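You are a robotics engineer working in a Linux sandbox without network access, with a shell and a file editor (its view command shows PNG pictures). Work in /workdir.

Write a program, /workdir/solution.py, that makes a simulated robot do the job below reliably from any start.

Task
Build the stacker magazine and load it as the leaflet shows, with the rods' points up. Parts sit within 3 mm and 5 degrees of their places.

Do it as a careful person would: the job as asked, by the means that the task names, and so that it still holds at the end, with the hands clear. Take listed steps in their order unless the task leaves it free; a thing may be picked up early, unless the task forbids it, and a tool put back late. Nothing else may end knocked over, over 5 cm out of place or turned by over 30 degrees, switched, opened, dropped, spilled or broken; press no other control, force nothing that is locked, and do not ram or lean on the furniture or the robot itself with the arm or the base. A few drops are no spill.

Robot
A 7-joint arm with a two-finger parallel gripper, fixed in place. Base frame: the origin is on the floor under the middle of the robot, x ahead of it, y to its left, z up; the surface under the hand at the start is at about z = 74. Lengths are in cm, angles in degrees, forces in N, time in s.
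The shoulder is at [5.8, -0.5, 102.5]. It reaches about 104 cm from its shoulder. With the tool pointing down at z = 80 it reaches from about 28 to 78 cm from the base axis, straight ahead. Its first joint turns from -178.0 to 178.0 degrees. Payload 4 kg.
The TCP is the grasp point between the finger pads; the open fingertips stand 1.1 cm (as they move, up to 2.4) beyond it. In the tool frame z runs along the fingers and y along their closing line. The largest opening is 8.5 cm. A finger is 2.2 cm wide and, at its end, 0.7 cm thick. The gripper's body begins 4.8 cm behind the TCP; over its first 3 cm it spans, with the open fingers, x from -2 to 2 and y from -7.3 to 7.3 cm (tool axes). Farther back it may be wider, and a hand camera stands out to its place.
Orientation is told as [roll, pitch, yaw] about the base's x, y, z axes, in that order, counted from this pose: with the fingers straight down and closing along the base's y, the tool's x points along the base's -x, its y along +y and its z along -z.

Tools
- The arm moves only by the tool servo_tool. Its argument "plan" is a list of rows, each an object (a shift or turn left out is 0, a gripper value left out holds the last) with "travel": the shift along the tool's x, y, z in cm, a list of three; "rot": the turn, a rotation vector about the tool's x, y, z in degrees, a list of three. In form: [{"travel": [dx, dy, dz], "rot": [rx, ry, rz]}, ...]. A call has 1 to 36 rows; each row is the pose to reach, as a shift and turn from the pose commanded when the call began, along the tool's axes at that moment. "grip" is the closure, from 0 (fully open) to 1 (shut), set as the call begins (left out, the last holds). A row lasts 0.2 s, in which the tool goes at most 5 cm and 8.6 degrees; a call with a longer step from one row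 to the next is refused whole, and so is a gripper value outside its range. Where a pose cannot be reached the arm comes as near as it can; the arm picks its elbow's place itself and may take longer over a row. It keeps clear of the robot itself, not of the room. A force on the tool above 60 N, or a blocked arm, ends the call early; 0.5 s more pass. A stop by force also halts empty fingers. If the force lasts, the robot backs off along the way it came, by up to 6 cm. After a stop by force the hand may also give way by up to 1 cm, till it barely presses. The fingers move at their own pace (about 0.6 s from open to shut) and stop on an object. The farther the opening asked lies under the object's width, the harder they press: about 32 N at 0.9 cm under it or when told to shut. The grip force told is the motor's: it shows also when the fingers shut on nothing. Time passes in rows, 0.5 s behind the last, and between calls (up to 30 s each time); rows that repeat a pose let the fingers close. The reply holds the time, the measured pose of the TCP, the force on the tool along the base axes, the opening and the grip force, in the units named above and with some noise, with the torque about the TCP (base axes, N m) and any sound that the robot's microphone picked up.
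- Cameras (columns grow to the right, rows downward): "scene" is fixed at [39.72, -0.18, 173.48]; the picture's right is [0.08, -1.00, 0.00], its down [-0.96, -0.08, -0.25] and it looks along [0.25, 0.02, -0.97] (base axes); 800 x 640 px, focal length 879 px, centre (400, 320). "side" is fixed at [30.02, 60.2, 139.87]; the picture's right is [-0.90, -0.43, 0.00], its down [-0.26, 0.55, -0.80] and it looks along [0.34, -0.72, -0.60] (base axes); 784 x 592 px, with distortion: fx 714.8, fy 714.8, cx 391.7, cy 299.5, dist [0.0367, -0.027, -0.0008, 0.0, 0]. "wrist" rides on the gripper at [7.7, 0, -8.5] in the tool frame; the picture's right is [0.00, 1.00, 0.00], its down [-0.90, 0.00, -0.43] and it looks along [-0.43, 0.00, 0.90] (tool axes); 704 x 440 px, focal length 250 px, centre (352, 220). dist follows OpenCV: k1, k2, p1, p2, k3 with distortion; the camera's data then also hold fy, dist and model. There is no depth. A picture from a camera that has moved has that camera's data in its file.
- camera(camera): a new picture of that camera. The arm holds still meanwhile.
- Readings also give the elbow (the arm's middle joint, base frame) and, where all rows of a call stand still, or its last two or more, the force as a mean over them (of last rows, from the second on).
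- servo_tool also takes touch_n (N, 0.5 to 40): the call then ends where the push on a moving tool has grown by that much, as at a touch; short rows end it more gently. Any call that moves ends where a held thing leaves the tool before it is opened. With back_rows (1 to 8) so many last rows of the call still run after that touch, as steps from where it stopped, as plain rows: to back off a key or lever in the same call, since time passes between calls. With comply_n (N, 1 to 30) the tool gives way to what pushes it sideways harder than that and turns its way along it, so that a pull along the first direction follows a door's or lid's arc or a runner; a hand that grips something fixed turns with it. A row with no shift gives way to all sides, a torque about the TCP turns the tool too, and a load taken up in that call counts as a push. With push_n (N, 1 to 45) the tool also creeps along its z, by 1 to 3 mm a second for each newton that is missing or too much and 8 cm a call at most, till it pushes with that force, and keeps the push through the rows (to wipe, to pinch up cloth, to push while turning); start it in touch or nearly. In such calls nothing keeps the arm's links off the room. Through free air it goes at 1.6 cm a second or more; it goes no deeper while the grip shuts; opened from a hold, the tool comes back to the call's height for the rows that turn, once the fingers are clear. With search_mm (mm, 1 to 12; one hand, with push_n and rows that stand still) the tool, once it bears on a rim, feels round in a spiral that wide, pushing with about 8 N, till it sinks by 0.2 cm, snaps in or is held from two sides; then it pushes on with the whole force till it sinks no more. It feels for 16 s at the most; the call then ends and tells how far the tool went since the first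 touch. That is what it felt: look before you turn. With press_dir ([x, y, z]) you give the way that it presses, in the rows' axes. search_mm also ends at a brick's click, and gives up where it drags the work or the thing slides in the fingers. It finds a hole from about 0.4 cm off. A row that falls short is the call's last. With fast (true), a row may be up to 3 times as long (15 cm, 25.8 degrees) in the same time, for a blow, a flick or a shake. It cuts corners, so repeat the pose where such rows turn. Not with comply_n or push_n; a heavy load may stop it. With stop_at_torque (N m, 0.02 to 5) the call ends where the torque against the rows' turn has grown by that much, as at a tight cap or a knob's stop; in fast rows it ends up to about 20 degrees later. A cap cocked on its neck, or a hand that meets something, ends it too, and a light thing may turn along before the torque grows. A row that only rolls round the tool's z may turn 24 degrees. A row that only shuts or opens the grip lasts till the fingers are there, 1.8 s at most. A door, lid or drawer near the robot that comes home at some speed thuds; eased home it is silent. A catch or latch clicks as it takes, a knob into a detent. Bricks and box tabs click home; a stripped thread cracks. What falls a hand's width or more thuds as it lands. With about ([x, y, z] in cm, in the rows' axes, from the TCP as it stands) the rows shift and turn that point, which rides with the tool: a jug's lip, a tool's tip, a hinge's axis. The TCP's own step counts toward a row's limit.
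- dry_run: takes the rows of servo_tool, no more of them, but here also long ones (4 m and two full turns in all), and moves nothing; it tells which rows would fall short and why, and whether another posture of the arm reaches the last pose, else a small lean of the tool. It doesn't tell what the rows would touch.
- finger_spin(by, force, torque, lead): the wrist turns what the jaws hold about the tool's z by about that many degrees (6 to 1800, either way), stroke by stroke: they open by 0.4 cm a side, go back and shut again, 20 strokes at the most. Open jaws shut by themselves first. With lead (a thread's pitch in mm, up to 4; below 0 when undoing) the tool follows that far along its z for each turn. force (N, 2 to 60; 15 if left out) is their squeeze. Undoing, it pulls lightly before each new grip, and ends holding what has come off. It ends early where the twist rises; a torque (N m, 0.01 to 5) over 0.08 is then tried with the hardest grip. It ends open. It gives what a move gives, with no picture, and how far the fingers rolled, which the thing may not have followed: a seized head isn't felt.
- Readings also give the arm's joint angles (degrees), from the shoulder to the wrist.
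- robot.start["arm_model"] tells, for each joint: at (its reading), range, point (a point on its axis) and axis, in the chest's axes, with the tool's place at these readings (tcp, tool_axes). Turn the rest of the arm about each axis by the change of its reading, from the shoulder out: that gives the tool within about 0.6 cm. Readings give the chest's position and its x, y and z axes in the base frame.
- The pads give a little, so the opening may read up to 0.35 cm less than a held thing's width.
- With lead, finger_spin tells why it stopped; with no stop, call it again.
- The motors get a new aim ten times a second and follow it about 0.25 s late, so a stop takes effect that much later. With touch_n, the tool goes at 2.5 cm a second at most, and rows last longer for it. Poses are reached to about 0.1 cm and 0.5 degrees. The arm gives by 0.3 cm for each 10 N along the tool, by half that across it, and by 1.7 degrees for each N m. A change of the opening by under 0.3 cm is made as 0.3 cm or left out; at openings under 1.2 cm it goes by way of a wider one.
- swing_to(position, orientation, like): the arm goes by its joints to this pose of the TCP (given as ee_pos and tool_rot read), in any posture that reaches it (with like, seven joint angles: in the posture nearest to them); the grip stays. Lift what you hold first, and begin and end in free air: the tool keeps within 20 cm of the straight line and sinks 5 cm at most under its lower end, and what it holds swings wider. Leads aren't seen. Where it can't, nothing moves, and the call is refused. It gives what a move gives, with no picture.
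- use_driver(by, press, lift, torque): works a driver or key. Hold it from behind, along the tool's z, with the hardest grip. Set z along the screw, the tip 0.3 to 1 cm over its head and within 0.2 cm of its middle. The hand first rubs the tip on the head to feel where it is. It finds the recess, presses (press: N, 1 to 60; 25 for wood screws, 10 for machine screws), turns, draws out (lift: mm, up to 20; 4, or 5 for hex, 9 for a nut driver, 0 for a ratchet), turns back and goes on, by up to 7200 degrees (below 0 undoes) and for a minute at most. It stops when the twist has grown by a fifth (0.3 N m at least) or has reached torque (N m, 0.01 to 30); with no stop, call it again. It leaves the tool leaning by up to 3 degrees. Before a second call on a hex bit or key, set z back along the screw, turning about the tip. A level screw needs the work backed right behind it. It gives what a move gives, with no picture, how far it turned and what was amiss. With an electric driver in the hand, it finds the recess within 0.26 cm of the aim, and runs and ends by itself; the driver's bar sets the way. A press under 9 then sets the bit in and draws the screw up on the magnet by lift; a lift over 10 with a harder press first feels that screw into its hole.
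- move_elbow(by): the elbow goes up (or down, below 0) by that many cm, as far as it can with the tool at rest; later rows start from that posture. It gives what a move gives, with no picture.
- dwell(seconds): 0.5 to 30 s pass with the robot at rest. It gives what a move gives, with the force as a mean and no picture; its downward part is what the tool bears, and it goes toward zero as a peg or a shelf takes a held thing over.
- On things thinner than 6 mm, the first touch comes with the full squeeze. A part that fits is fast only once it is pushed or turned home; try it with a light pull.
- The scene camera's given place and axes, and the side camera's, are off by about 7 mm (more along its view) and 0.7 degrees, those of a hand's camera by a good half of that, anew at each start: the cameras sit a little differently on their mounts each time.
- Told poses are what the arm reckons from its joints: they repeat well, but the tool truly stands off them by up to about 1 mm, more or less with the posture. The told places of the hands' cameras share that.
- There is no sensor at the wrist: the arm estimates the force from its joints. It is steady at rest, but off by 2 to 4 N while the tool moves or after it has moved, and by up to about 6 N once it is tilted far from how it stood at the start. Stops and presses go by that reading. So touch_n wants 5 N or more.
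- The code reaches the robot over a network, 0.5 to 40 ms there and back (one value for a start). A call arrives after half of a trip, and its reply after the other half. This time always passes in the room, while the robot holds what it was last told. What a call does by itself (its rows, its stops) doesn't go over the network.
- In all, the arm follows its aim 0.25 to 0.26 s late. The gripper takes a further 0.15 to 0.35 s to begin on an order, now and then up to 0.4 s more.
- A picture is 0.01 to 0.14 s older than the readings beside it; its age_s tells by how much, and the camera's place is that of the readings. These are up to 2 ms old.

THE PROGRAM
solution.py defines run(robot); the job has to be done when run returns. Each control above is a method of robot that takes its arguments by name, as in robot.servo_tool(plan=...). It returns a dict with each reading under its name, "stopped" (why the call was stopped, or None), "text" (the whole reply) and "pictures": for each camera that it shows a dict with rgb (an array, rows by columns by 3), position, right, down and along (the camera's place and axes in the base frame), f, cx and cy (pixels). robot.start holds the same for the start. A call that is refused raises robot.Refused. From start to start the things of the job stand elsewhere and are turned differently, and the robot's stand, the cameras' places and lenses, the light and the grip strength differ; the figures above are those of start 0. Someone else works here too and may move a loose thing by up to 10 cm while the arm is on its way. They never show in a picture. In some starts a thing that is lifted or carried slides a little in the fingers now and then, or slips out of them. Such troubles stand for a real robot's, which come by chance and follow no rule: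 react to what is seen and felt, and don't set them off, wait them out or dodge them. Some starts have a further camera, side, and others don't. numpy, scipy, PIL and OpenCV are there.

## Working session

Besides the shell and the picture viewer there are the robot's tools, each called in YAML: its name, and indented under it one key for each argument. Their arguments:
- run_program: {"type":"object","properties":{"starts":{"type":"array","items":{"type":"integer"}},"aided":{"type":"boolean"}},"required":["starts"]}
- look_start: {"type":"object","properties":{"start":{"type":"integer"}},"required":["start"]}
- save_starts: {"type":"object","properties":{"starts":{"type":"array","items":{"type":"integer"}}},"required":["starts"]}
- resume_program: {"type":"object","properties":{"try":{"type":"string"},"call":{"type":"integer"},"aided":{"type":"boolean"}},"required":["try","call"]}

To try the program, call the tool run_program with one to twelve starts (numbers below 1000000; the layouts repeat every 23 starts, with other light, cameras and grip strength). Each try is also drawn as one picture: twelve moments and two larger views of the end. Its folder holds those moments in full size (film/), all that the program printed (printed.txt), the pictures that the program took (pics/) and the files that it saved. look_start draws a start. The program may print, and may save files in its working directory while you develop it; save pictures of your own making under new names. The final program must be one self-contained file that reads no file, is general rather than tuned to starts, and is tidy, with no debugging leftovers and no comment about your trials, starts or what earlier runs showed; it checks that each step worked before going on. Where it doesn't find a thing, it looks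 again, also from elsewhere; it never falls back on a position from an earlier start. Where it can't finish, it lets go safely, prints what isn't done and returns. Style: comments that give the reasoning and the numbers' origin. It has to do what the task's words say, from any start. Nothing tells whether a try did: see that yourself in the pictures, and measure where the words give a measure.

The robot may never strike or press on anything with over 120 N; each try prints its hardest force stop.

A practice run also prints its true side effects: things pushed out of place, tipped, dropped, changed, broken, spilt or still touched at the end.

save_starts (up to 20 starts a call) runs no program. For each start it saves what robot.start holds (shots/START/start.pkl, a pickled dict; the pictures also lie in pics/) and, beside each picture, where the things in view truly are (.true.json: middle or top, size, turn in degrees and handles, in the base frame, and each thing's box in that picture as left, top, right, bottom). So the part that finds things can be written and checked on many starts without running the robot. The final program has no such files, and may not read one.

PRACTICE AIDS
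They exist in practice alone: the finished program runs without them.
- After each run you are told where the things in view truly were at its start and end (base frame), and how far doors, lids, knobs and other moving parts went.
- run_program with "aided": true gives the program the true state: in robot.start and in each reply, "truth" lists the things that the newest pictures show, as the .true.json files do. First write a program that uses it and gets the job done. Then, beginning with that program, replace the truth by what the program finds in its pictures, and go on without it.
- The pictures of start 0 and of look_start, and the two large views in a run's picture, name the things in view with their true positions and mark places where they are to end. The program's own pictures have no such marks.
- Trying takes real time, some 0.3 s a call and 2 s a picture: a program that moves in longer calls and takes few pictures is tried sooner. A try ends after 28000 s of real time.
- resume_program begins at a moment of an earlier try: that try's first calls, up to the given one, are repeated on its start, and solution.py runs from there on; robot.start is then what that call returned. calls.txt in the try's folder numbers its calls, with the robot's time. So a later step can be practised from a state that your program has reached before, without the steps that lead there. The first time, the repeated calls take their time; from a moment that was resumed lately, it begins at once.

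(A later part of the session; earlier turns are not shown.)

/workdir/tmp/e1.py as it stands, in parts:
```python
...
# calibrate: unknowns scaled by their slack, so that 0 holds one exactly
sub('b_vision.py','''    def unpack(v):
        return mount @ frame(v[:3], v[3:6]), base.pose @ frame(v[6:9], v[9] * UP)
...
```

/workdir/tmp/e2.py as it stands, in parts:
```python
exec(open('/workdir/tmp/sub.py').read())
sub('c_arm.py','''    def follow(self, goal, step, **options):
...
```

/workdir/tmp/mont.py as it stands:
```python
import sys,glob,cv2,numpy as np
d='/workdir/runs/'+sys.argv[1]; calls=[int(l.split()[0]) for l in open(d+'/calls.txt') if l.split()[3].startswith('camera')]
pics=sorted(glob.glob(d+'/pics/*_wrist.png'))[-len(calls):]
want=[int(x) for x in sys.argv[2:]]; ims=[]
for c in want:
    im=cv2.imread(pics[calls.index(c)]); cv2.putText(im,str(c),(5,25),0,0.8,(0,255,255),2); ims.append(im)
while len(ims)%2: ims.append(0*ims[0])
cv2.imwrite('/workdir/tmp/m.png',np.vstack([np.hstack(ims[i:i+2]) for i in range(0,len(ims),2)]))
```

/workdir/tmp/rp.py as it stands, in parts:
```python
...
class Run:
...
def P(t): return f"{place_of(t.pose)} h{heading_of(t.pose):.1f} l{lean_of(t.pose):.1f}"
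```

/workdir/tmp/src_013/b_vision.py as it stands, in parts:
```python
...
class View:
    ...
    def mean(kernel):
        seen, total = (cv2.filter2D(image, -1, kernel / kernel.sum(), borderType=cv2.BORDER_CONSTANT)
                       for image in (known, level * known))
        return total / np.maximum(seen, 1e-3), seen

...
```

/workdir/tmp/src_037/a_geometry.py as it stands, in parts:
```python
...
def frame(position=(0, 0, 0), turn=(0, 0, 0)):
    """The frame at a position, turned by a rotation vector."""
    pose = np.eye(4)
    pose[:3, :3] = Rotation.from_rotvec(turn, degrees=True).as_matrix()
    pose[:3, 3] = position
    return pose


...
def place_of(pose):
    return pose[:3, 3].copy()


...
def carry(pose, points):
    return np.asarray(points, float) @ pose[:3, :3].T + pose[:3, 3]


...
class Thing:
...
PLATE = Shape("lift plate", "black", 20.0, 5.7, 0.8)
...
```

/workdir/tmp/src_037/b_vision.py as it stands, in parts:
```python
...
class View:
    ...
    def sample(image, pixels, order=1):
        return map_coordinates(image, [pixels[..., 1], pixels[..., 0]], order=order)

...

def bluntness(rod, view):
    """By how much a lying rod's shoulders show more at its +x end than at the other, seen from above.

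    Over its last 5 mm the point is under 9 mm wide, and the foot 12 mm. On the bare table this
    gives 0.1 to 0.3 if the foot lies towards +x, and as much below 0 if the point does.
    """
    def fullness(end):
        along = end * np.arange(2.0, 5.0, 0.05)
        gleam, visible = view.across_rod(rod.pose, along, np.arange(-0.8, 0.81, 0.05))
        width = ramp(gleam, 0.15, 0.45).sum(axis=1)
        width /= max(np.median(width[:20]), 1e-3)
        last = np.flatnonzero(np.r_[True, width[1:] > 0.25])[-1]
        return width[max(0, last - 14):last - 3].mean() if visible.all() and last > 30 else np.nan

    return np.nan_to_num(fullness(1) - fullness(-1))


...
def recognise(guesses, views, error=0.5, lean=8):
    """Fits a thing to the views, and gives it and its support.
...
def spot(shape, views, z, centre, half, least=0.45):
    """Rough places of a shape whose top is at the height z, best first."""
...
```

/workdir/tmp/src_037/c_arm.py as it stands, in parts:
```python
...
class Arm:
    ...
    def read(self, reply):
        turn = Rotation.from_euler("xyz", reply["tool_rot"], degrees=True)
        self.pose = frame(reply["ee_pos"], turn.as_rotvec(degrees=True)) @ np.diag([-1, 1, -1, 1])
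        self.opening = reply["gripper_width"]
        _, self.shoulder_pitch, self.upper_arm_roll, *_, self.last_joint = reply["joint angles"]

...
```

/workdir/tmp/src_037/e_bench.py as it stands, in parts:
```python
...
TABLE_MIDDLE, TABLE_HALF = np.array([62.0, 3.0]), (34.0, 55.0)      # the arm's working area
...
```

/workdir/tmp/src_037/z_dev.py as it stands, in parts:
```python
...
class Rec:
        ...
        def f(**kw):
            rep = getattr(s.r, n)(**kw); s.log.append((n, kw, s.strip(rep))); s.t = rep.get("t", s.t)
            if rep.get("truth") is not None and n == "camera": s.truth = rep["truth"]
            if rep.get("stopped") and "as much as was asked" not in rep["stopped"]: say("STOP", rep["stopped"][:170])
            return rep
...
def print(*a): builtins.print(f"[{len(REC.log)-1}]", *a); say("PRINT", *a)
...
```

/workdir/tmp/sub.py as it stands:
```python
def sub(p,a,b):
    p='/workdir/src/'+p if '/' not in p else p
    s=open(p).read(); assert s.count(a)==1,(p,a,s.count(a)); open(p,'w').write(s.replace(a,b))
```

run_program:
  starts: [2990,2991,2992,2995,2999,3001,3002,3003,3006,3010,3011,3012]

```text
start 2990: the program ran to its end; ended at 590 s after 331 calls; force stops 0; side effects: none; picture: runs/037_start2990/film.png
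truly, at the start (base frame, cm): guide rod middle [70.4, 25.8, 78.9], turned -93.0 degrees; guide rod middle [70.1, 21.2, 78.9], turned -93.0 degrees; guide rod middle [69.9, 16.6, 78.9], turned -93.0 degrees; guide rod middle [75.2, 25.5, 78.9], turned -93.0 degrees; guide rod middle [74.9, 20.9, 78.9], turned -93.0 degrees; guide rod middle [74.7, 16.3, 78.9], turned -93.0 degrees; lift plate middle [53.6, -17.0, 74.4], turned -176.0 degrees; sawn slug middle [75.6, 5.0, 75.0], turned 140.0 degrees; sawn slug middle [75.6, -6.4, 75.0], turned -113.0 degrees; spacer disc middle [76.8, -13.9, 75.6], turned -94.0 degrees; sawn slug middle [41.9, 1.2, 75.0], turned -76.0 degrees; sawn slug middle [51.5, -27.2, 75.0], turned 27.0 degrees; spacer disc middle [76.1, -22.3, 75.6], turned -94.0 degrees; plate rest middle [52.5, 0.0, 74.6], turned -90.0 degrees; magazine base middle [64.5, 0.0, 75.3], turned -90.0 degrees
truly, at the end (base frame, cm): guide rod middle [66.3, -5.2, 79.1], turned -90.0 degrees; guide rod middle [66.3, 0.0, 79.1], turned -90.0 degrees; guide rod middle [66.3, 5.2, 79.1], turned -135.0 degrees; guide rod middle [62.7, -5.2, 79.1], turned -90.0 degrees; guide rod middle [62.7, 0.0, 79.1], turned -120.0 degrees; guide rod middle [62.7, 5.2, 79.1], turned -130.0 degrees; lift plate middle [64.5, 0.0, 77.0], turned -90.0 degrees; sawn slug middle [64.5, 2.6, 81.2], turned -128.0 degrees; sawn slug middle [64.5, -2.5, 81.2], turned 157.0 degrees; spacer disc middle [64.5, 2.6, 79.8], turned 40.0 degrees; sawn slug middle [64.5, 2.6, 78.4], turned 11.0 degrees; sawn slug middle [64.5, -2.6, 78.4], turned -33.0 degrees; spacer disc middle [64.5, -2.6, 79.8], turned -140.0 degrees; magazine base middle [64.5, 0.0, 75.3], turned -90.0 degrees; plate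 rest middle [52.5, 0.0, 74.6], turned -90.0 degrees; pad rest middle [76.4, -18.1, 74.6], turned -94.0 degrees
[93] the rod slipped out of the fingers; looking again
[330] The magazine is built and loaded.

start 2991: the program ran to its end; ended at 781 s after 414 calls; force stops 0; side effects: none; picture: runs/037_start2991/film.png
truly, at the start (base frame, cm): guide rod middle [59.0, 36.0, 78.9], turned -101.0 degrees; guide rod middle [58.1, 31.5, 78.9], turned -101.0 degrees; guide rod middle [57.2, 27.0, 78.9], turned -101.0 degrees; guide rod middle [63.7, 35.1, 78.9], turned -101.0 degrees; guide rod middle [62.8, 30.6, 78.9], turned -101.0 degrees; guide rod middle [61.9, 26.1, 78.9], turned -101.0 degrees; lift plate middle [72.2, 2.9, 74.4], turned -78.0 degrees; sawn slug middle [42.4, -13.8, 75.0], turned -49.0 degrees; sawn slug middle [41.6, -25.6, 75.0], turned 93.0 degrees; spacer disc middle [60.9, -18.7, 75.6], turned -101.0 degrees; sawn slug middle [51.5, -15.3, 75.0], turned 45.0 degrees; sawn slug middle [72.8, -18.6, 75.0], turned 24.0 degrees; spacer disc middle [59.3, -27.0, 75.6], turned -101.0 degrees; plate rest middle [47.5, 5.0, 74.6], turned -90.0 degrees; magazine base middle [59.5, 5.0, 75.3], turned -90.0 degrees; pad rest middle [60.1, -22.8, 74.6], turned -101.0 degrees
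truly, at the end (base frame, cm): guide rod middle [57.7, 10.2, 79.1], turned -120.0 degrees; guide rod middle [61.3, 5.0, 79.1], turned -83.0 degrees; guide rod middle [61.3, 10.2, 79.1], turned -120.0 degrees; guide rod middle [57.7, -0.2, 79.1], turned -135.0 degrees; guide rod middle [57.7, 5.0, 79.1], turned -150.0 degrees; guide rod middle [61.3, -0.2, 79.1], turned 166.0 degrees; lift plate middle [59.5, 5.1, 77.0], turned 90.0 degrees; sawn slug middle [59.5, 7.6, 78.4], turned 56.0 degrees; sawn slug middle [59.5, 2.4, 78.4], turned -147.0 degrees; spacer disc middle [59.5, 7.7, 79.8], turned 49.0 degrees; sawn slug middle [59.5, 7.6, 81.2], turned 149.0 degrees; sawn slug middle [59.5, 2.4, 81.2], turned 129.0 degrees; spacer disc middle [59.5, 2.5, 79.8], turned 49.0 degrees; magazine base middle [59.5, 5.0, 75.3], turned -90.0 degrees; plate rest middle [47.5, 5.0, 74.6], turned -90.0 degrees; pad rest middle [60.1, -22.8, 74.6], turned -101.0 degrees
[155] the lift plate slipped out of the fingers; looking again
[186] the lift plate slipped out of the fingers; looking again
[220] no lift plate is in sight; looking again
[254] no lift plate is in sight; looking again
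[413] The magazine is built and loaded.

start 2992: the program ran to its end; ended at 599 s after 342 calls; force stops 0; side effects: none; picture: runs/037_start2992/film.png
truly, at the start (base frame, cm): guide rod middle [59.0, 36.0, 78.9], turned -122.0 degrees; guide rod middle [56.6, 32.1, 78.9], turned -122.0 degrees; guide rod middle [54.1, 28.2, 78.9], turned -122.0 degrees; guide rod middle [63.1, 33.5, 78.9], turned -122.0 degrees; guide rod middle [60.6, 29.6, 78.9], turned -122.0 degrees; guide rod middle [58.2, 25.7, 78.9], turned -122.0 degrees; lift plate middle [41.0, 7.0, 75.6], turned -97.0 degrees; sawn slug middle [40.4, -11.6, 75.0], turned 46.0 degrees; sawn slug middle [51.7, -12.5, 75.0], turned -56.0 degrees; spacer disc middle [63.1, -5.9, 75.6], turned -97.0 degrees; sawn slug middle [38.9, -24.3, 75.0], turned -172.0 degrees; sawn slug middle [57.8, -28.6, 75.0], turned -119.0 degrees; spacer disc middle [62.1, -14.2, 75.6], turned -97.0 degrees; plate rest middle [41.0, 7.0, 74.6], turned -97.0 degrees; magazine base middle [54.5, 10.0, 75.3], turned -90.0 degrees; rod block middle [58.6, 30.9, 75.5], turned -122.0 degrees
truly, at the end (base frame, cm): guide rod middle [52.7, 10.0, 79.1], turned -135.0 degrees; guide rod middle [56.3, 4.8, 79.1], turned -98.0 degrees; guide rod middle [56.3, 15.3, 79.1], turned -119.0 degrees; guide rod middle [52.7, 4.8, 79.1], turned -145.0 degrees; guide rod middle [52.7, 15.2, 79.1], turned -135.0 degrees; guide rod middle [56.3, 10.0, 79.1], turned -104.0 degrees; lift plate middle [54.5, 10.0, 77.0], turned -90.0 degrees; sawn slug middle [54.5, 12.8, 78.4], turned 151.0 degrees; sawn slug middle [54.5, 7.5, 78.4], turned 50.0 degrees; spacer disc middle [54.5, 12.8, 79.8], turned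 -37.0 degrees; sawn slug middle [54.6, 12.7, 81.2], turned -38.0 degrees; sawn slug middle [54.5, 7.5, 81.2], turned 1.0 degrees; spacer disc middle [54.5, 7.5, 79.8], turned 38.0 degrees; magazine base middle [54.5, 10.0, 75.3], turned -90.0 degrees; plate rest middle [41.0, 7.0, 74.6], turned -97.0 degrees; pad rest middle [62.6, -10.0, 74.6], turned -97.0 degrees
[188] the slug is not where it was; looking again
[215] the slug slipped out of the fingers; looking again
[341] The magazine is built and loaded.

start 2995: the program ran to its end; ended at 499 s after 273 calls; force stops 0; side effects: none; picture: runs/037_start2995/film.png
truly, at the start (base frame, cm): guide rod middle [48.1, 39.6, 78.9], turned -98.0 degrees; guide rod middle [47.5, 35.0, 78.9], turned -98.0 degrees; guide rod middle [46.9, 30.5, 78.9], turned -98.0 degrees; guide rod middle [52.9, 38.9, 78.9], turned -98.0 degrees; guide rod middle [52.2, 34.4, 78.9], turned -98.0 degrees; guide rod middle [51.6, 29.8, 78.9], turned -98.0 degrees; lift plate middle [46.0, 10.7, 75.6], turned -79.0 degrees; sawn slug middle [46.4, -7.3, 75.0], turned -175.0 degrees; sawn slug middle [52.5, -31.2, 75.0], turned 10.0 degrees; spacer disc middle [65.5, -11.3, 75.6], turned -94.0 degrees; sawn slug middle [56.3, -8.7, 75.0], turned -163.0 degrees; sawn slug middle [49.4, -19.3, 75.0], turned 62.0 degrees; spacer disc middle [65.0, -19.6, 75.6], turned -94.0 degrees; pad rest middle [65.2, -15.4, 74.6], turned -94.0 degrees; magazine base middle [59.5, 10.0, 75.3], turned -90.0 degrees; leaflet middle [86.2, 8.4, 87.3], turned -71.0 degrees
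truly, at the end (base frame, cm): guide rod middle [57.7, 10.0, 79.1], turned -134.0 degrees; guide rod middle [61.3, 10.0, 79.1], turned -91.0 degrees; guide rod middle [61.3, 15.3, 79.1], turned -119.0 degrees; guide rod middle [57.7, 4.8, 79.1], turned -135.0 degrees; guide rod middle [57.7, 15.3, 79.1], turned -134.0 degrees; guide rod middle [61.3, 4.8, 79.1], turned -105.0 degrees; lift plate middle [59.5, 10.0, 77.0], turned -90.0 degrees; sawn slug middle [59.5, 12.8, 78.4], turned -70.0 degrees; sawn slug middle [59.6, 7.4, 81.2], turned 130.0 degrees; spacer disc middle [59.6, 12.6, 79.8], turned 41.0 degrees; sawn slug middle [59.6, 12.8, 81.2], turned -58.0 degrees; sawn slug middle [59.6, 7.4, 78.4], turned -178.0 degrees; spacer disc middle [59.6, 7.4, 79.8], turned 56.0 degrees; magazine base middle [59.5, 10.0, 75.3], turned -90.0 degrees; plate rest middle [46.0, 10.7, 74.6], turned -79.0 degrees; leaflet middle [86.2, 8.4, 87.3], turned -71.0 degrees
[272] The magazine is built and loaded.

start 2999: the program ran to its end; ended at 658 s after 341 calls; force stops 0; side effects: none; picture: runs/037_start2999/film.png
truly, at the start (base frame, cm): guide rod middle [54.5, 40.7, 78.9], turned -72.0 degrees; guide rod middle [55.9, 36.3, 78.9], turned -72.0 degrees; guide rod middle [57.4, 31.9, 78.9], turned -72.0 degrees; guide rod middle [59.1, 42.1, 78.9], turned -72.0 degrees; guide rod middle [60.5, 37.8, 78.9], turned -72.0 degrees; guide rod middle [61.9, 33.4, 78.9], turned -72.0 degrees; lift plate middle [49.2, 11.3, 75.6], turned -89.0 degrees; sawn slug middle [71.4, 13.0, 75.0], turned 77.0 degrees; sawn slug middle [41.0, 13.7, 75.0], turned 110.0 degrees; spacer disc middle [54.8, -6.8, 75.6], turned -100.0 degrees;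 sawn slug middle [77.0, -10.7, 75.0], turned -34.0 degrees; sawn slug middle [44.2, -11.7, 75.0], turned -77.0 degrees; spacer disc middle [53.4, -15.1, 75.6], turned -100.0 degrees; rod block middle [58.2, 37.0, 75.5], turned -72.0 degrees; plate rest middle [49.2, 11.3, 74.6], turned -89.0 degrees; magazine base middle [59.5, 10.0, 75.3], turned -90.0 degrees
truly, at the end (base frame, cm): guide rod middle [61.3, 4.8, 79.1], turned -60.0 degrees; guide rod middle [61.3, 10.0, 79.1], turned -90.0 degrees; guide rod middle [61.3, 15.2, 79.1], turned -120.0 degrees; guide rod middle [57.7, 4.8, 79.1], turned -104.0 degrees; guide rod middle [57.7, 10.0, 79.1], turned 93.0 degrees; guide rod middle [57.7, 15.2, 79.1], turned -135.0 degrees; lift plate middle [59.5, 10.0, 77.0], turned -90.0 degrees; sawn slug middle [59.5, 12.5, 81.2], turned 156.0 degrees; sawn slug middle [59.5, 12.6, 78.4], turned -175.0 degrees; spacer disc middle [59.5, 12.7, 79.8], turned -54.0 degrees; sawn slug middle [59.5, 7.4, 81.2], turned 56.0 degrees; sawn slug middle [59.5, 7.5, 78.4], turned 27.0 degrees; spacer disc middle [59.5, 7.5, 79.8], turned 50.0 degrees; magazine base middle [59.5, 10.0, 75.3], turned -90.0 degrees; plate rest middle [49.2, 11.3, 74.6], turned -89.0 degrees; pad rest middle [54.1, -11.0, 74.6], turned -100.0 degrees
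[114] the rod slipped out of the fingers; looking again
[340] The magazine is built and loaded.

start 3001: the program ran to its end; ended at 539 s after 307 calls; force stops 0; side effects: none; picture: runs/037_start3001/film.png
truly, at the start (base frame, cm): guide rod middle [45.6, 39.5, 78.9], turned -84.0 degrees; guide rod middle [46.0, 34.9, 78.9], turned -84.0 degrees; guide rod middle [46.5, 30.3, 78.9], turned -84.0 degrees; guide rod middle [50.4, 40.0, 78.9], turned -84.0 degrees; guide rod middle [50.8, 35.4, 78.9], turned -84.0 degrees; guide rod middle [51.3, 30.8, 78.9], turned -84.0 degrees; lift plate middle [39.2, 4.6, 75.4], turned -80.0 degrees; sawn slug middle [40.4, -10.2, 75.0], turned 98.0 degrees; sawn slug middle [70.4, 3.4, 75.0], turned 158.0 degrees; spacer disc middle [52.9, -7.2, 75.6], turned -120.0 degrees; sawn slug middle [68.4, -10.1, 75.0], turned 123.0 degrees; sawn slug middle [55.1, -26.7, 75.0], turned 159.0 degrees; spacer disc middle [48.7, -14.5, 75.6], turned -120.0 degrees; pad rest middle [50.8, -10.8, 74.6], turned -120.0 degrees; plate rest middle [42.5, 10.0, 74.6], turned -90.0 degrees; magazine base middle [54.5, 10.0, 75.3], turned -90.0 degrees
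truly, at the end (base frame, cm): guide rod middle [52.7, 15.2, 79.1], turned -107.0 degrees; guide rod middle [56.3, 10.0, 79.1], turned -91.0 degrees; guide rod middle [56.3, 15.2, 79.1], turned -120.0 degrees; guide rod middle [52.7, 4.8, 79.1], turned -120.0 degrees; guide rod middle [52.7, 10.0, 79.1], turned -150.0 degrees; guide rod middle [56.3, 4.8, 79.1], turned -105.0 degrees; lift plate middle [54.5, 10.0, 77.0], turned -90.0 degrees; sawn slug middle [54.5, 12.7, 78.4], turned -157.0 degrees; sawn slug middle [54.6, 7.4, 81.2], turned -157.0 degrees; spacer disc middle [54.5, 7.4, 79.8], turned -45.0 degrees; sawn slug middle [54.5, 12.7, 81.2], turned -131.0 degrees; sawn slug middle [54.6, 7.4, 78.4], turned -81.0 degrees; spacer disc middle [54.5, 12.7, 79.8], turned -45.0 degrees; magazine base middle [54.5, 10.0, 75.3], turned -90.0 degrees; plate rest middle [42.5, 10.0, 74.6], turned -90.0 degrees; pad rest middle [50.8, -10.8, 74.6], turned -120.0 degrees
[172] the slug slipped out of the fingers; looking again
[306] The magazine is built and loaded.

start 3002: the program ran to its end; ended at 491 s after 272 calls; force stops 0; side effects: none; picture: runs/037_start3002/film.png
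truly, at the start (base frame, cm): guide rod middle [51.3, 33.8, 78.9], turned -118.0 degrees; guide rod middle [49.1, 29.7, 78.9], turned -118.0 degrees; guide rod middle [47.0, 25.6, 78.9], turned -118.0 degrees; guide rod middle [55.5, 31.5, 78.9], turned -118.0 degrees; guide rod middle [53.4, 27.5, 78.9], turned -118.0 degrees; guide rod middle [51.2, 23.4, 78.9], turned -118.0 degrees; lift plate middle [43.0, 3.3, 75.6], turned -102.0 degrees; sawn slug middle [72.3, 3.1, 75.0], turned 177.0 degrees; sawn slug middle [55.0, -26.6, 75.0], turned 75.0 degrees; spacer disc middle [63.4, -18.0, 75.6], turned -89.0 degrees; sawn slug middle [54.6, -12.6, 75.0], turned 120.0 degrees; sawn slug middle [71.4, -33.3, 75.0], turned -151.0 degrees; spacer disc middle [63.7, -26.4, 75.6], turned -89.0 degrees; rod block middle [51.3, 28.6, 75.5], turned -118.0 degrees; plate rest middle [43.0, 3.3, 74.6], turned -102.0 degrees
truly, at the end (base frame, cm): guide rod middle [57.7, 5.0, 79.1], turned -134.0 degrees; guide rod middle [61.3, -0.2, 79.1], turned 180.0 degrees; guide rod middle [61.3, 10.2, 79.1], turned -120.0 degrees; guide rod middle [57.7, -0.2, 79.1], turned -149.0 degrees; guide rod middle [57.7, 10.2, 79.1], turned -135.0 degrees; guide rod middle [61.3, 5.0, 79.1], turned -105.0 degrees; lift plate middle [59.5, 5.0, 77.0], turned -90.0 degrees; sawn slug middle [59.5, 7.6, 81.2], turned -93.0 degrees; sawn slug middle [59.5, 2.5, 78.4], turned -165.0 degrees; spacer disc middle [59.5, 7.6, 79.8], turned 47.0 degrees; sawn slug middle [59.5, 7.7, 78.4], turned -135.0 degrees; sawn slug middle [59.5, 2.6, 81.2], turned -31.0 degrees; spacer disc middle [59.5, 2.5, 79.8], turned 47.0 degrees; magazine base middle [59.5, 5.0, 75.3], turned -90.0 degrees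; plate rest middle [43.0, 3.3, 74.6], turned -102.0 degrees; pad rest middle [63.5, -22.2, 74.6], turned -89.0 degrees
[271] The magazine is built and loaded.

start 3003: the program ran to its end; ended at 511 s after 281 calls; force stops 0; side effects: none; picture: runs/037_start3003/film.png
truly, at the start (base frame, cm): guide rod middle [61.1, 37.6, 78.9], turned -129.0 degrees; guide rod middle [58.2, 34.0, 78.9], turned -129.0 degrees; guide rod middle [55.3, 30.4, 78.9], turned -129.0 degrees; guide rod middle [64.8, 34.6, 78.9], turned -129.0 degrees; guide rod middle [61.9, 31.0, 78.9], turned -129.0 degrees; guide rod middle [59.0, 27.4, 78.9], turned -129.0 degrees; lift plate middle [44.1, 6.2, 75.6], turned -86.0 degrees; sawn slug middle [72.6, -21.4, 75.0], turned 165.0 degrees; sawn slug middle [38.5, -9.2, 75.0], turned 130.0 degrees; spacer disc middle [62.5, -6.4, 75.6], turned -82.0 degrees; sawn slug middle [54.1, -10.1, 75.0], turned 151.0 degrees; sawn slug middle [74.0, -9.9, 75.0], turned 93.0 degrees; spacer disc middle [63.7, -14.7, 75.6], turned -82.0 degrees; magazine base middle [59.5, 10.0, 75.3], turned -90.0 degrees; pad rest middle [63.1, -10.6, 74.6], turned -82.0 degrees; rod block middle [60.1, 32.5, 75.5], turned -129.0 degrees
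truly, at the end (base frame, cm): guide rod middle [57.7, 10.0, 79.1], turned -136.0 degrees; guide rod middle [61.3, 4.8, 79.1], turned -98.0 degrees; guide rod middle [61.3, 15.2, 79.1], turned -120.0 degrees; guide rod middle [57.7, 4.8, 79.1], turned -165.0 degrees; guide rod middle [57.7, 15.2, 79.1], turned -150.0 degrees; guide rod middle [61.3, 10.0, 79.1], turned -103.0 degrees; lift plate middle [59.5, 10.0, 77.0], turned -90.0 degrees; sawn slug middle [59.5, 7.5, 81.2], turned -85.0 degrees; sawn slug middle [59.5, 12.6, 78.4], turned -127.0 degrees; spacer disc middle [59.5, 12.7, 79.8], turned 52.0 degrees; sawn slug middle [59.6, 7.3, 78.4], turned -99.0 degrees; sawn slug middle [59.5, 12.5, 81.2], turned -162.0 degrees; spacer disc middle [59.6, 7.4, 79.8], turned 38.0 degrees; magazine base middle [59.5, 10.0, 75.3], turned -90.0 degrees; plate rest middle [44.0, 6.2, 74.6], turned -86.0 degrees; pad rest middle [63.1, -10.6, 74.6], turned -82.0 degrees
[280] The magazine is built and loaded.

start 3006: the program ran to its end; ended at 482 s after 272 calls; force stops 0; side effects: none; picture: runs/037_start3006/film.png
truly, at the start (base frame, cm): guide rod middle [63.7, 34.6, 78.9], turned -95.0 degrees; guide rod middle [63.3, 30.0, 78.9], turned -95.0 degrees; guide rod middle [62.9, 25.4, 78.9], turned -95.0 degrees; guide rod middle [68.5, 34.2, 78.9], turned -95.0 degrees; guide rod middle [68.1, 29.6, 78.9], turned -95.0 degrees; guide rod middle [67.7, 25.0, 78.9], turned -95.0 degrees; lift plate middle [51.3, 31.3, 74.4], turned -87.0 degrees; sawn slug middle [82.9, -10.7, 75.0], turned 31.0 degrees; sawn slug middle [76.2, 12.3, 75.0], turned -2.0 degrees; spacer disc middle [71.1, -6.4, 75.6], turned -127.0 degrees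; sawn slug middle [42.3, -7.8, 75.0], turned 70.0 degrees; sawn slug middle [54.0, -27.0, 75.0], turned -61.0 degrees; spacer disc middle [66.0, -13.1, 75.6], turned -127.0 degrees; pad rest middle [68.6, -9.8, 74.6], turned -127.0 degrees; plate rest middle [52.5, 10.0, 74.6], turned -90.0 degrees; magazine base middle [64.5, 10.0, 75.3], turned -90.0 degrees
truly, at the end (base frame, cm): guide rod middle [62.7, 15.2, 79.1], turned -105.0 degrees; guide rod middle [66.3, 10.1, 79.1], turned -91.0 degrees; guide rod middle [66.3, 15.2, 79.1], turned -120.0 degrees; guide rod middle [62.7, 4.8, 79.1], turned -105.0 degrees; guide rod middle [62.7, 10.0, 79.1], turned -120.0 degrees; guide rod middle [66.3, 4.8, 79.1], turned -105.0 degrees; lift plate middle [64.5, 10.1, 77.0], turned -90.0 degrees; sawn slug middle [64.5, 7.4, 81.2], turned 121.0 degrees; sawn slug middle [64.5, 12.6, 81.2], turned 73.0 degrees; spacer disc middle [64.5, 7.5, 79.8], turned -37.0 degrees; sawn slug middle [64.5, 12.7, 78.4], turned 175.0 degrees; sawn slug middle [64.5, 7.5, 78.4], turned 59.0 degrees; spacer disc middle [64.5, 12.7, 79.8], turned -51.0 degrees; magazine base middle [64.5, 10.0, 75.3], turned -90.0 degrees; plate rest middle [52.5, 10.0, 74.6], turned -90.0 degrees; pad rest middle [68.6, -9.8, 74.6], turned -127.0 degrees
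[271] The magazine is built and loaded.

start 3010: the program ran to its end; ended at 726 s after 376 calls; force stops 0; side effects: none; picture: runs/037_start3010/film.png
truly, at the start (base frame, cm): guide rod middle [61.8, 28.7, 78.9], turned -91.0 degrees; guide rod middle [61.7, 24.1, 78.9], turned -91.0 degrees; guide rod middle [61.6, 19.5, 78.9], turned -91.0 degrees; guide rod middle [66.6, 28.7, 78.9], turned -91.0 degrees; guide rod middle [66.5, 24.1, 78.9], turned -91.0 degrees; guide rod middle [66.4, 19.5, 78.9], turned -91.0 degrees; lift plate middle [50.5, 15.5, 75.1], turned 110.0 degrees; sawn slug middle [62.2, -26.1, 75.0], turned -109.0 degrees; sawn slug middle [54.9, -35.1, 75.0], turned -110.0 degrees; spacer disc middle [69.8, -22.7, 75.6], turned -82.0 degrees; sawn slug middle [77.4, -8.3, 75.0], turned 138.0 degrees; sawn slug middle [80.9, -17.2, 75.0], turned 58.0 degrees; spacer disc middle [71.0, -31.1, 75.6], turned -82.0 degrees; plate rest middle [52.5, 0.0, 74.6], turned -90.0 degrees; magazine base middle [64.5, 0.0, 75.3], turned -90.0 degrees; pad rest middle [70.4, -26.9, 74.6], turned -82.0 degrees
truly, at the end (base frame, cm): guide rod middle [66.3, -5.2, 79.1], turned -167.0 degrees; guide rod middle [66.3, 0.0, 79.1], turned -89.0 degrees; guide rod middle [66.3, 5.2, 79.1], turned -135.0 degrees; guide rod middle [62.7, -5.2, 79.1], turned -120.0 degrees; guide rod middle [62.7, 0.0, 79.1], turned -151.0 degrees; guide rod middle [62.7, 5.2, 79.1], turned -176.0 degrees; lift plate middle [64.5, 0.1, 77.0], turned -90.0 degrees; sawn slug middle [64.6, -2.6, 78.4], turned -169.0 degrees; sawn slug middle [64.5, 2.7, 78.4], turned 11.0 degrees; spacer disc middle [64.5, 2.6, 79.8], turned 53.0 degrees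; sawn slug middle [64.5, 2.6, 81.2], turned -132.0 degrees; sawn slug middle [64.6, -2.5, 81.2], turned -17.0 degrees; spacer disc middle [64.5, -2.6, 79.8], turned -142.0 degrees; magazine base middle [64.5, 0.0, 75.3], turned -90.0 degrees; plate rest middle [52.5, 0.0, 74.6], turned -90.0 degrees; pad rest middle [70.4, -26.9, 74.6], turned -82.0 degrees
[93] the rod slipped out of the fingers; looking again
[138] the rod slipped out of the fingers; looking again
[230] the lift plate slipped out of the fingers; looking again
[375] The magazine is built and loaded.

start 3011: the program ran to its end; ended at 492 s after 273 calls; force stops 0; side effects: none; picture: runs/037_start3011/film.png
truly, at the start (base frame, cm): guide rod middle [49.0, 25.7, 78.9], turned -93.0 degrees; guide rod middle [48.7, 21.1, 78.9], turned -93.0 degrees; guide rod middle [48.5, 16.5, 78.9], turned -93.0 degrees; guide rod middle [53.8, 25.5, 78.9], turned -93.0 degrees; guide rod middle [53.5, 20.9, 78.9], turned -93.0 degrees; guide rod middle [53.3, 16.3, 78.9], turned -93.0 degrees; lift plate middle [39.4, 7.3, 75.3], turned 76.0 degrees; sawn slug middle [51.9, -32.7, 75.0], turned 17.0 degrees; sawn slug middle [37.9, -16.5, 75.0], turned 78.0 degrees; spacer disc middle [59.9, -16.0, 75.6], turned -85.0 degrees; sawn slug middle [38.9, -28.4, 75.0], turned -118.0 degrees; sawn slug middle [67.9, -24.2, 75.0], turned -82.0 degrees; spacer disc middle [60.7, -24.3, 75.6], turned -85.0 degrees; rod block middle [51.1, 21.0, 75.5], turned -93.0 degrees
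truly, at the end (base frame, cm): guide rod middle [52.7, 5.2, 79.1], turned -120.0 degrees; guide rod middle [56.3, 0.0, 79.1], turned 179.0 degrees; guide rod middle [56.3, 5.3, 79.1], turned -135.0 degrees; guide rod middle [52.7, -5.2, 79.1], turned -120.0 degrees; guide rod middle [52.7, 0.0, 79.1], turned -149.0 degrees; guide rod middle [56.3, -5.2, 79.1], turned 165.0 degrees; lift plate middle [54.5, 0.0, 77.0], turned -90.0 degrees; sawn slug middle [54.4, 2.6, 81.2], turned 137.0 degrees; sawn slug middle [54.5, 2.7, 78.4], turned -161.0 degrees; spacer disc middle [54.5, 2.8, 79.8], turned 50.0 degrees; sawn slug middle [54.6, -2.5, 78.4], turned -163.0 degrees; sawn slug middle [54.5, -2.5, 81.2], turned -127.0 degrees; spacer disc middle [54.5, -2.7, 79.8], turned -130.0 degrees; magazine base middle [54.5, 0.0, 75.3], turned -90.0 degrees; plate rest middle [43.1, -0.4, 74.6], turned -90.0 degrees; pad rest middle [60.3, -20.2, 74.6], turned -85.0 degrees
[272] The magazine is built and loaded.

start 3012: the program ran to its end; ended at 500 s after 272 calls; force stops 0; side effects: none; picture: runs/037_start3012/film.png
truly, at the start (base frame, cm): guide rod middle [61.8, 36.1, 78.9], turned -118.0 degrees; guide rod middle [59.7, 32.0, 78.9], turned -118.0 degrees; guide rod middle [57.5, 27.9, 78.9], turned -118.0 degrees; guide rod middle [66.0, 33.8, 78.9], turned -118.0 degrees; guide rod middle [63.9, 29.7, 78.9], turned -118.0 degrees; guide rod middle [61.8, 25.7, 78.9], turned -118.0 degrees; lift plate middle [44.0, 4.5, 75.1], turned 123.0 degrees; sawn slug middle [48.5, -11.9, 75.0], turned -43.0 degrees; sawn slug middle [56.5, -16.5, 75.0], turned -92.0 degrees; spacer disc middle [67.6, -11.7, 75.6], turned -87.0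 degrees; sawn slug middle [47.4, -20.3, 75.0], turned -94.0 degrees; sawn slug middle [44.2, -28.6, 75.0], turned 152.0 degrees; spacer disc middle [68.0, -20.1, 75.6], turned -87.0 degrees; magazine base middle [59.5, 5.0, 75.3], turned -90.0 degrees; plate rest middle [47.5, 5.0, 74.6], turned -90.0 degrees; pad rest middle [67.8, -15.9, 74.6], turned -87.0 degrees
truly, at the end (base frame, cm): guide rod middle [57.7, 5.0, 79.1], turned -135.0 degrees; guide rod middle [61.3, -0.2, 79.1], turned 180.0 degrees; guide rod middle [61.3, 10.2, 79.1], turned -120.0 degrees; guide rod middle [57.7, -0.2, 79.1], turned -133.0 degrees; guide rod middle [57.7, 10.2, 79.1], turned -135.0 degrees; guide rod middle [61.3, 5.0, 79.1], turned -104.0 degrees; lift plate middle [59.5, 5.0, 77.0], turned -90.0 degrees; sawn slug middle [59.5, 7.6, 78.4], turned 62.0 degrees; sawn slug middle [59.5, 2.4, 81.2], turned 13.0 degrees; spacer disc middle [59.6, 7.7, 79.8], turned 48.0 degrees; sawn slug middle [59.5, 2.4, 78.4], turned 26.0 degrees; sawn slug middle [59.5, 7.6, 81.2], turned -88.0 degrees; spacer disc middle [59.6, 2.5, 79.8], turned 33.0 degrees; magazine base middle [59.5, 5.0, 75.3], turned -90.0 degrees; plate rest middle [47.5, 5.0, 74.6], turned -90.0 degrees; leaflet middle [85.2, -2.8, 87.3], turned -93.0 degrees
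[271] The magazine is built and loaded.
```

```bash
cd /workdir; awk -F'[][]' '$2+0>=150 && $2+0<=310' runs/037_start2991/log.txt | cut -c1-150; python tmp/mont.py 037_start2991 $(awk '$1>186 && $4 ~ /camera/ {print $1}' runs/037_start2991/calls.txt | sed -n '2,3p;6,7p'); python - <<'E'
import cv2
im=cv2.imread('/workdir/tmp/m.png'); cv2.imwrite('/workdir/tmp/m.png',cv2.resize(im,None,fx=.85,fy=.85,interpolation=cv2.INTER_AREA))
E
```

```text
[150  287] refresh lift plate@[72.12  2.91 74.69]h-77l0.0 -> True sup 0.92 
[150  287] refresh lift plate@[72.12  2.9  74.69]h-77l0.0 -> True sup 0.91 
[154  293] take  -> None w5.71
[155  294] STOP stopped in row 4: the held thing left the tool; the commanded pose is now the measured one
[155  294] PRINT the lift plate slipped out of the fingers; looking again
[166  308] take_stock  -> None 0 slots [0, 0, 0, 0]()
[174  326] offset lift plate@[0.  0.  0.8]h0l0.0 -> inf 
[174  326] settle lift plate@[0.  0.  0.8]h0l0.0 -> False 
[174  326] choose  -> lift plate@[72.09  2.94 74.69]h-77l0.0 
[178  335] refresh lift plate@[72.1   2.92 74.69]h-77l0.0 -> True sup 0.98 
[180  339] refresh lift plate@[72.09  2.92 74.69]h-77l0.0 -> True sup 0.97 
[180  339] refresh lift plate@[72.09  2.92 74.69]h-77l0.0 -> True sup 0.97 
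[184  345] take  -> None w5.71
[186  348] STOP stopped in row 8: the held thing left the tool; the commanded pose is now the measured one
[186  348] PRINT the lift plate slipped out of the fingers; looking again
[195  358] take_stock  -> None 0 slots [0, 1, 0, 0]()
[202  377] offset lift plate@[0.  0.  0.8]h0l0.0 -> inf 
[202  377] settle lift plate@[0.  0.  0.8]h0l0.0 -> False 
[211  390] take_stock  -> None 0 slots [0, 1, 0, 0]()
[220  412] take_stock  -> None 0 slots [0, 1, 0, 0]()
[220  412] PRINT no lift plate is in sight; looking again
[229  434] take_stock  -> None 0 slots [0, 1, 0, 0]()
[236  454] offset lift plate@[0.  0.  0.8]h0l0.0 -> inf 
[236  454] settle lift plate@[0.  0.  0.8]h0l0.0 -> False 
[245  466] take_stock  -> None 0 slots [0, 1, 0, 0]()
[254  487] take_stock  -> None 0 slots [0, 1, 0, 0]()
[254  487] PRINT no lift plate is in sight; looking again
[263  508] take_stock  -> None 0 slots [0, 1, 0, 0]()
[270  526] offset lift plate@[0.  0.  0.8]h0l0.0 -> inf 
[270  526] settle lift plate@[0.  0.  0.8]h0l0.0 -> False 
[279  538] take_stock  -> None 0 slots [0, 0, 0, 0](lift plate@[66.21  6.35 80.15]h-9l33.3)
[279  538] choose  -> lift plate@[66.21  6.35 80.15]h-9l33.3 
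[282  553] refresh lift plate@[66.27  6.29 80.13]h-8l33.3 -> True sup 0.78 
[284  555] refresh lift plate@[66.28  6.29 80.12]h-8l33.3 -> True sup 0.88 
[284  555] refresh lift plate@[66.28  6.29 80.13]h-8l33.3 -> True sup 0.81 
[288  561] take  -> None w5.68
[291  567] check_hold  -> None held [-0.32 -0.    2.06]h-0l23.2 mid [48.43  8.24 84.37] 
[291  567] refresh base@[59.49  5.08 76.49]h-90l0.0 -> True sup 1.00 
[294  576] insert [59.5   4.55 79.3 ]h90l23.2 -> True [59.51  4.57 79.19]h90l23.4
[298  580] offset lift plate@[0.  0.  0.8]h0l0.0 -> 0.02 
[298  580] settle lift plate@[0.  0.  0.8]h0l0.0 -> True 
[298  580] choose  -> slug@[ 42.36 -13.79  75.89]h0l0.0 
[301  586] refresh slug@[ 42.38 -13.73  75.89]h0l0.0 -> True sup 1.00 
[303  589] refresh slug@[ 42.31 -13.71  75.89]h0l0.0 -> True sup 0.88 
[303  589] refresh slug@[ 42.35 -13.72  75.89]h0l0.0 -> True sup 0.96 
[307  596] take  -> None w5.0
[310  601] check_hold  -> None held [ 0.03 -0.    0.84]h-15l0.1 mid [59.39  8.09 85.64] 
[310  601] refresh base@[59.43  5.06 76.49]h-90l0.0 -> True sup 0.95 
```

View /workdir/tmp/m.png

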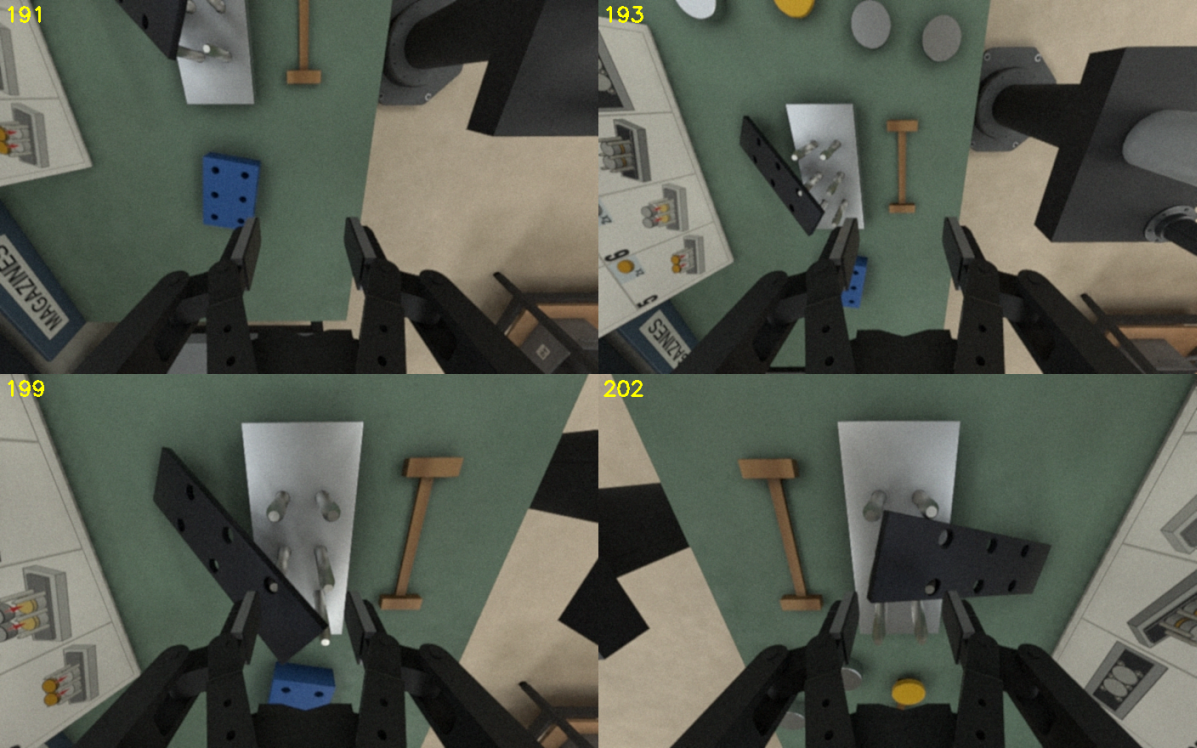

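```bash
cd /workdir; python - <<'E'
exec(open('/workdir/tmp/sub.py').read())
sub('b_vision.py','''def bluntness(rod, view):
''','''def fit_patch(thing, views):
    """Shifts and leans a long thing until its colour fills its outline, and not the band round it.

    That is good to some millimetres only, but it works from much farther off than edges do.
    """
    rim, normals = thing.shape.rim()
    points = np.stack([0.4 * rim, rim - 0.5 * normals, rim + 1.0 * normals])
    blurred = [cv2.GaussianBlur(view.colours[thing.shape.colour], (0, 0), 2.5) for view in views]

    def posed(values):
        return thing.pose @ frame(2 * values[:3], 15 * values[3:])

    def misfit(values):
        where, total = carry(posed(values), points), 0.0
        for view, level in zip(views, blurred):
            pixels = view.pixels(where)
            core, edge, band = (view.sample(view.clear, pixels) * (0.5 - view.sample(level, pixels))).mean(axis=1)
            total += core + edge - 2 * band
        return total

    simplices = [np.eye(7, 6) + (0, 0, 0, 0, pitch, 0) for pitch in (-2, 2)]
    best = min((minimize(misfit, simplex[-1], method="Nelder-Mead",
                         options={"initial_simplex": simplex, "xatol": 0.03, "fatol": 0.003})
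                for simplex in simplices), key=lambda result: result.fun)
    return Thing(thing.shape, posed(best.x))


def bluntness(rod, view):
''')
E
cat > tmp/t_lean.py <<'E'
exec(open('/workdir/tmp/rp.py').read())
R=Run('037_start2991'); S_=[i for i in R.shots if 186<i<280]
log=open(R.d+'/log.txt').read()
import re
for m in re.finditer(r'\[\s*(\d+)\s+\d+\] take_stock',log):
    i=int(m.group(1))
    if not 186<i<290: continue
    ids=[s for s in R.shots if s<=i][-4:]; V=[R.view(s) for s in ids]; t0=time.time()
    G=spot(PLATE,V,79.5,TABLE_MIDDLE,TABLE_HALF,0.15)
    out=[]
    for g in G[:3]:
        c=fit_patch(g,V); f,s=recognise([c],V,0.8); out.append(f"{P(f)} s{s:.2f} d{norm(place_of(c.pose)-place_of(f.pose)):.1f}")
    print(i,len(G),'%.1fs'%(time.time()-t0),out)
E
python tmp/t_lean.py
```

```text
195 6 1.3s ['[66.35  3.94 79.81] h-42.1 l31.8 s0.73 d2.2', '[ 30.89 -24.25  77.06] h-24.7 l40.1 s0.17 d1.8', '[35.93 -3.88 79.63] h-110.2 l66.1 s0.00 d0.0']
211 5 1.4s ['[66.44  5.29 80.38] h-19.0 l29.5 s0.83 d0.5', '[33.65 -9.04 80.25] h-32.2 l65.6 s0.00 d0.0', '[ 37.61 -24.65  87.15] h-30.2 l38.3 s0.00 d0.0']
220 7 1.3s ['[66.27  5.36 80.58] h-18.0 l28.6 s0.85 d0.7', '[31.68  9.57 79.52] h-161.9 l61.1 s0.00 d0.0', '[35.69 24.72 83.5 ] h-138.1 l26.7 s0.17 d0.8']
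229 6 1.3s ['[66.5   5.63 80.08] h-21.3 l28.6 s0.70 d2.8', '[ 30.92 -20.65  81.64] h-48.2 l2.7 s0.15 d2.3', '[36.   -4.5  79.53] h-124.0 l70.0 s0.00 d0.0']
245 5 1.3s ['[66.49  5.5  80.22] h-15.8 l33.3 s0.78 d0.5', '[32.48 -8.81 81.09] h-25.7 l41.2 s0.00 d0.0', '[ 37.59 -24.72  85.95] h-30.9 l55.4 s0.00 d0.0']
254 7 1.4s ['[65.81  5.81 80.79] h-15.4 l30.6 s0.64 d1.7', '[32.2   9.85 79.67] h-153.7 l59.9 s0.00 d0.0', '[38.21 27.08 84.23] h-141.1 l26.9 s0.00 d0.0']
263 5 1.3s ['[65.96  5.81 78.07] h-18.5 l44.2 s0.17 d0.3', '[ 29.73 -20.78  79.27] h-58.0 l36.6 s0.00 d0.0', '[35.28 -2.15 80.72] h-85.6 l16.9 s0.19 d1.2']
279 6 1.3s ['[66.2   6.35 80.19] h-9.0 l33.2 s0.83 d0.6', '[32.82 -8.83 77.9 ] h-25.8 l38.5 s0.00 d0.0', '[ 34.66 -23.11  84.07] h-29.8 l25.0 s0.00 d0.0']
```

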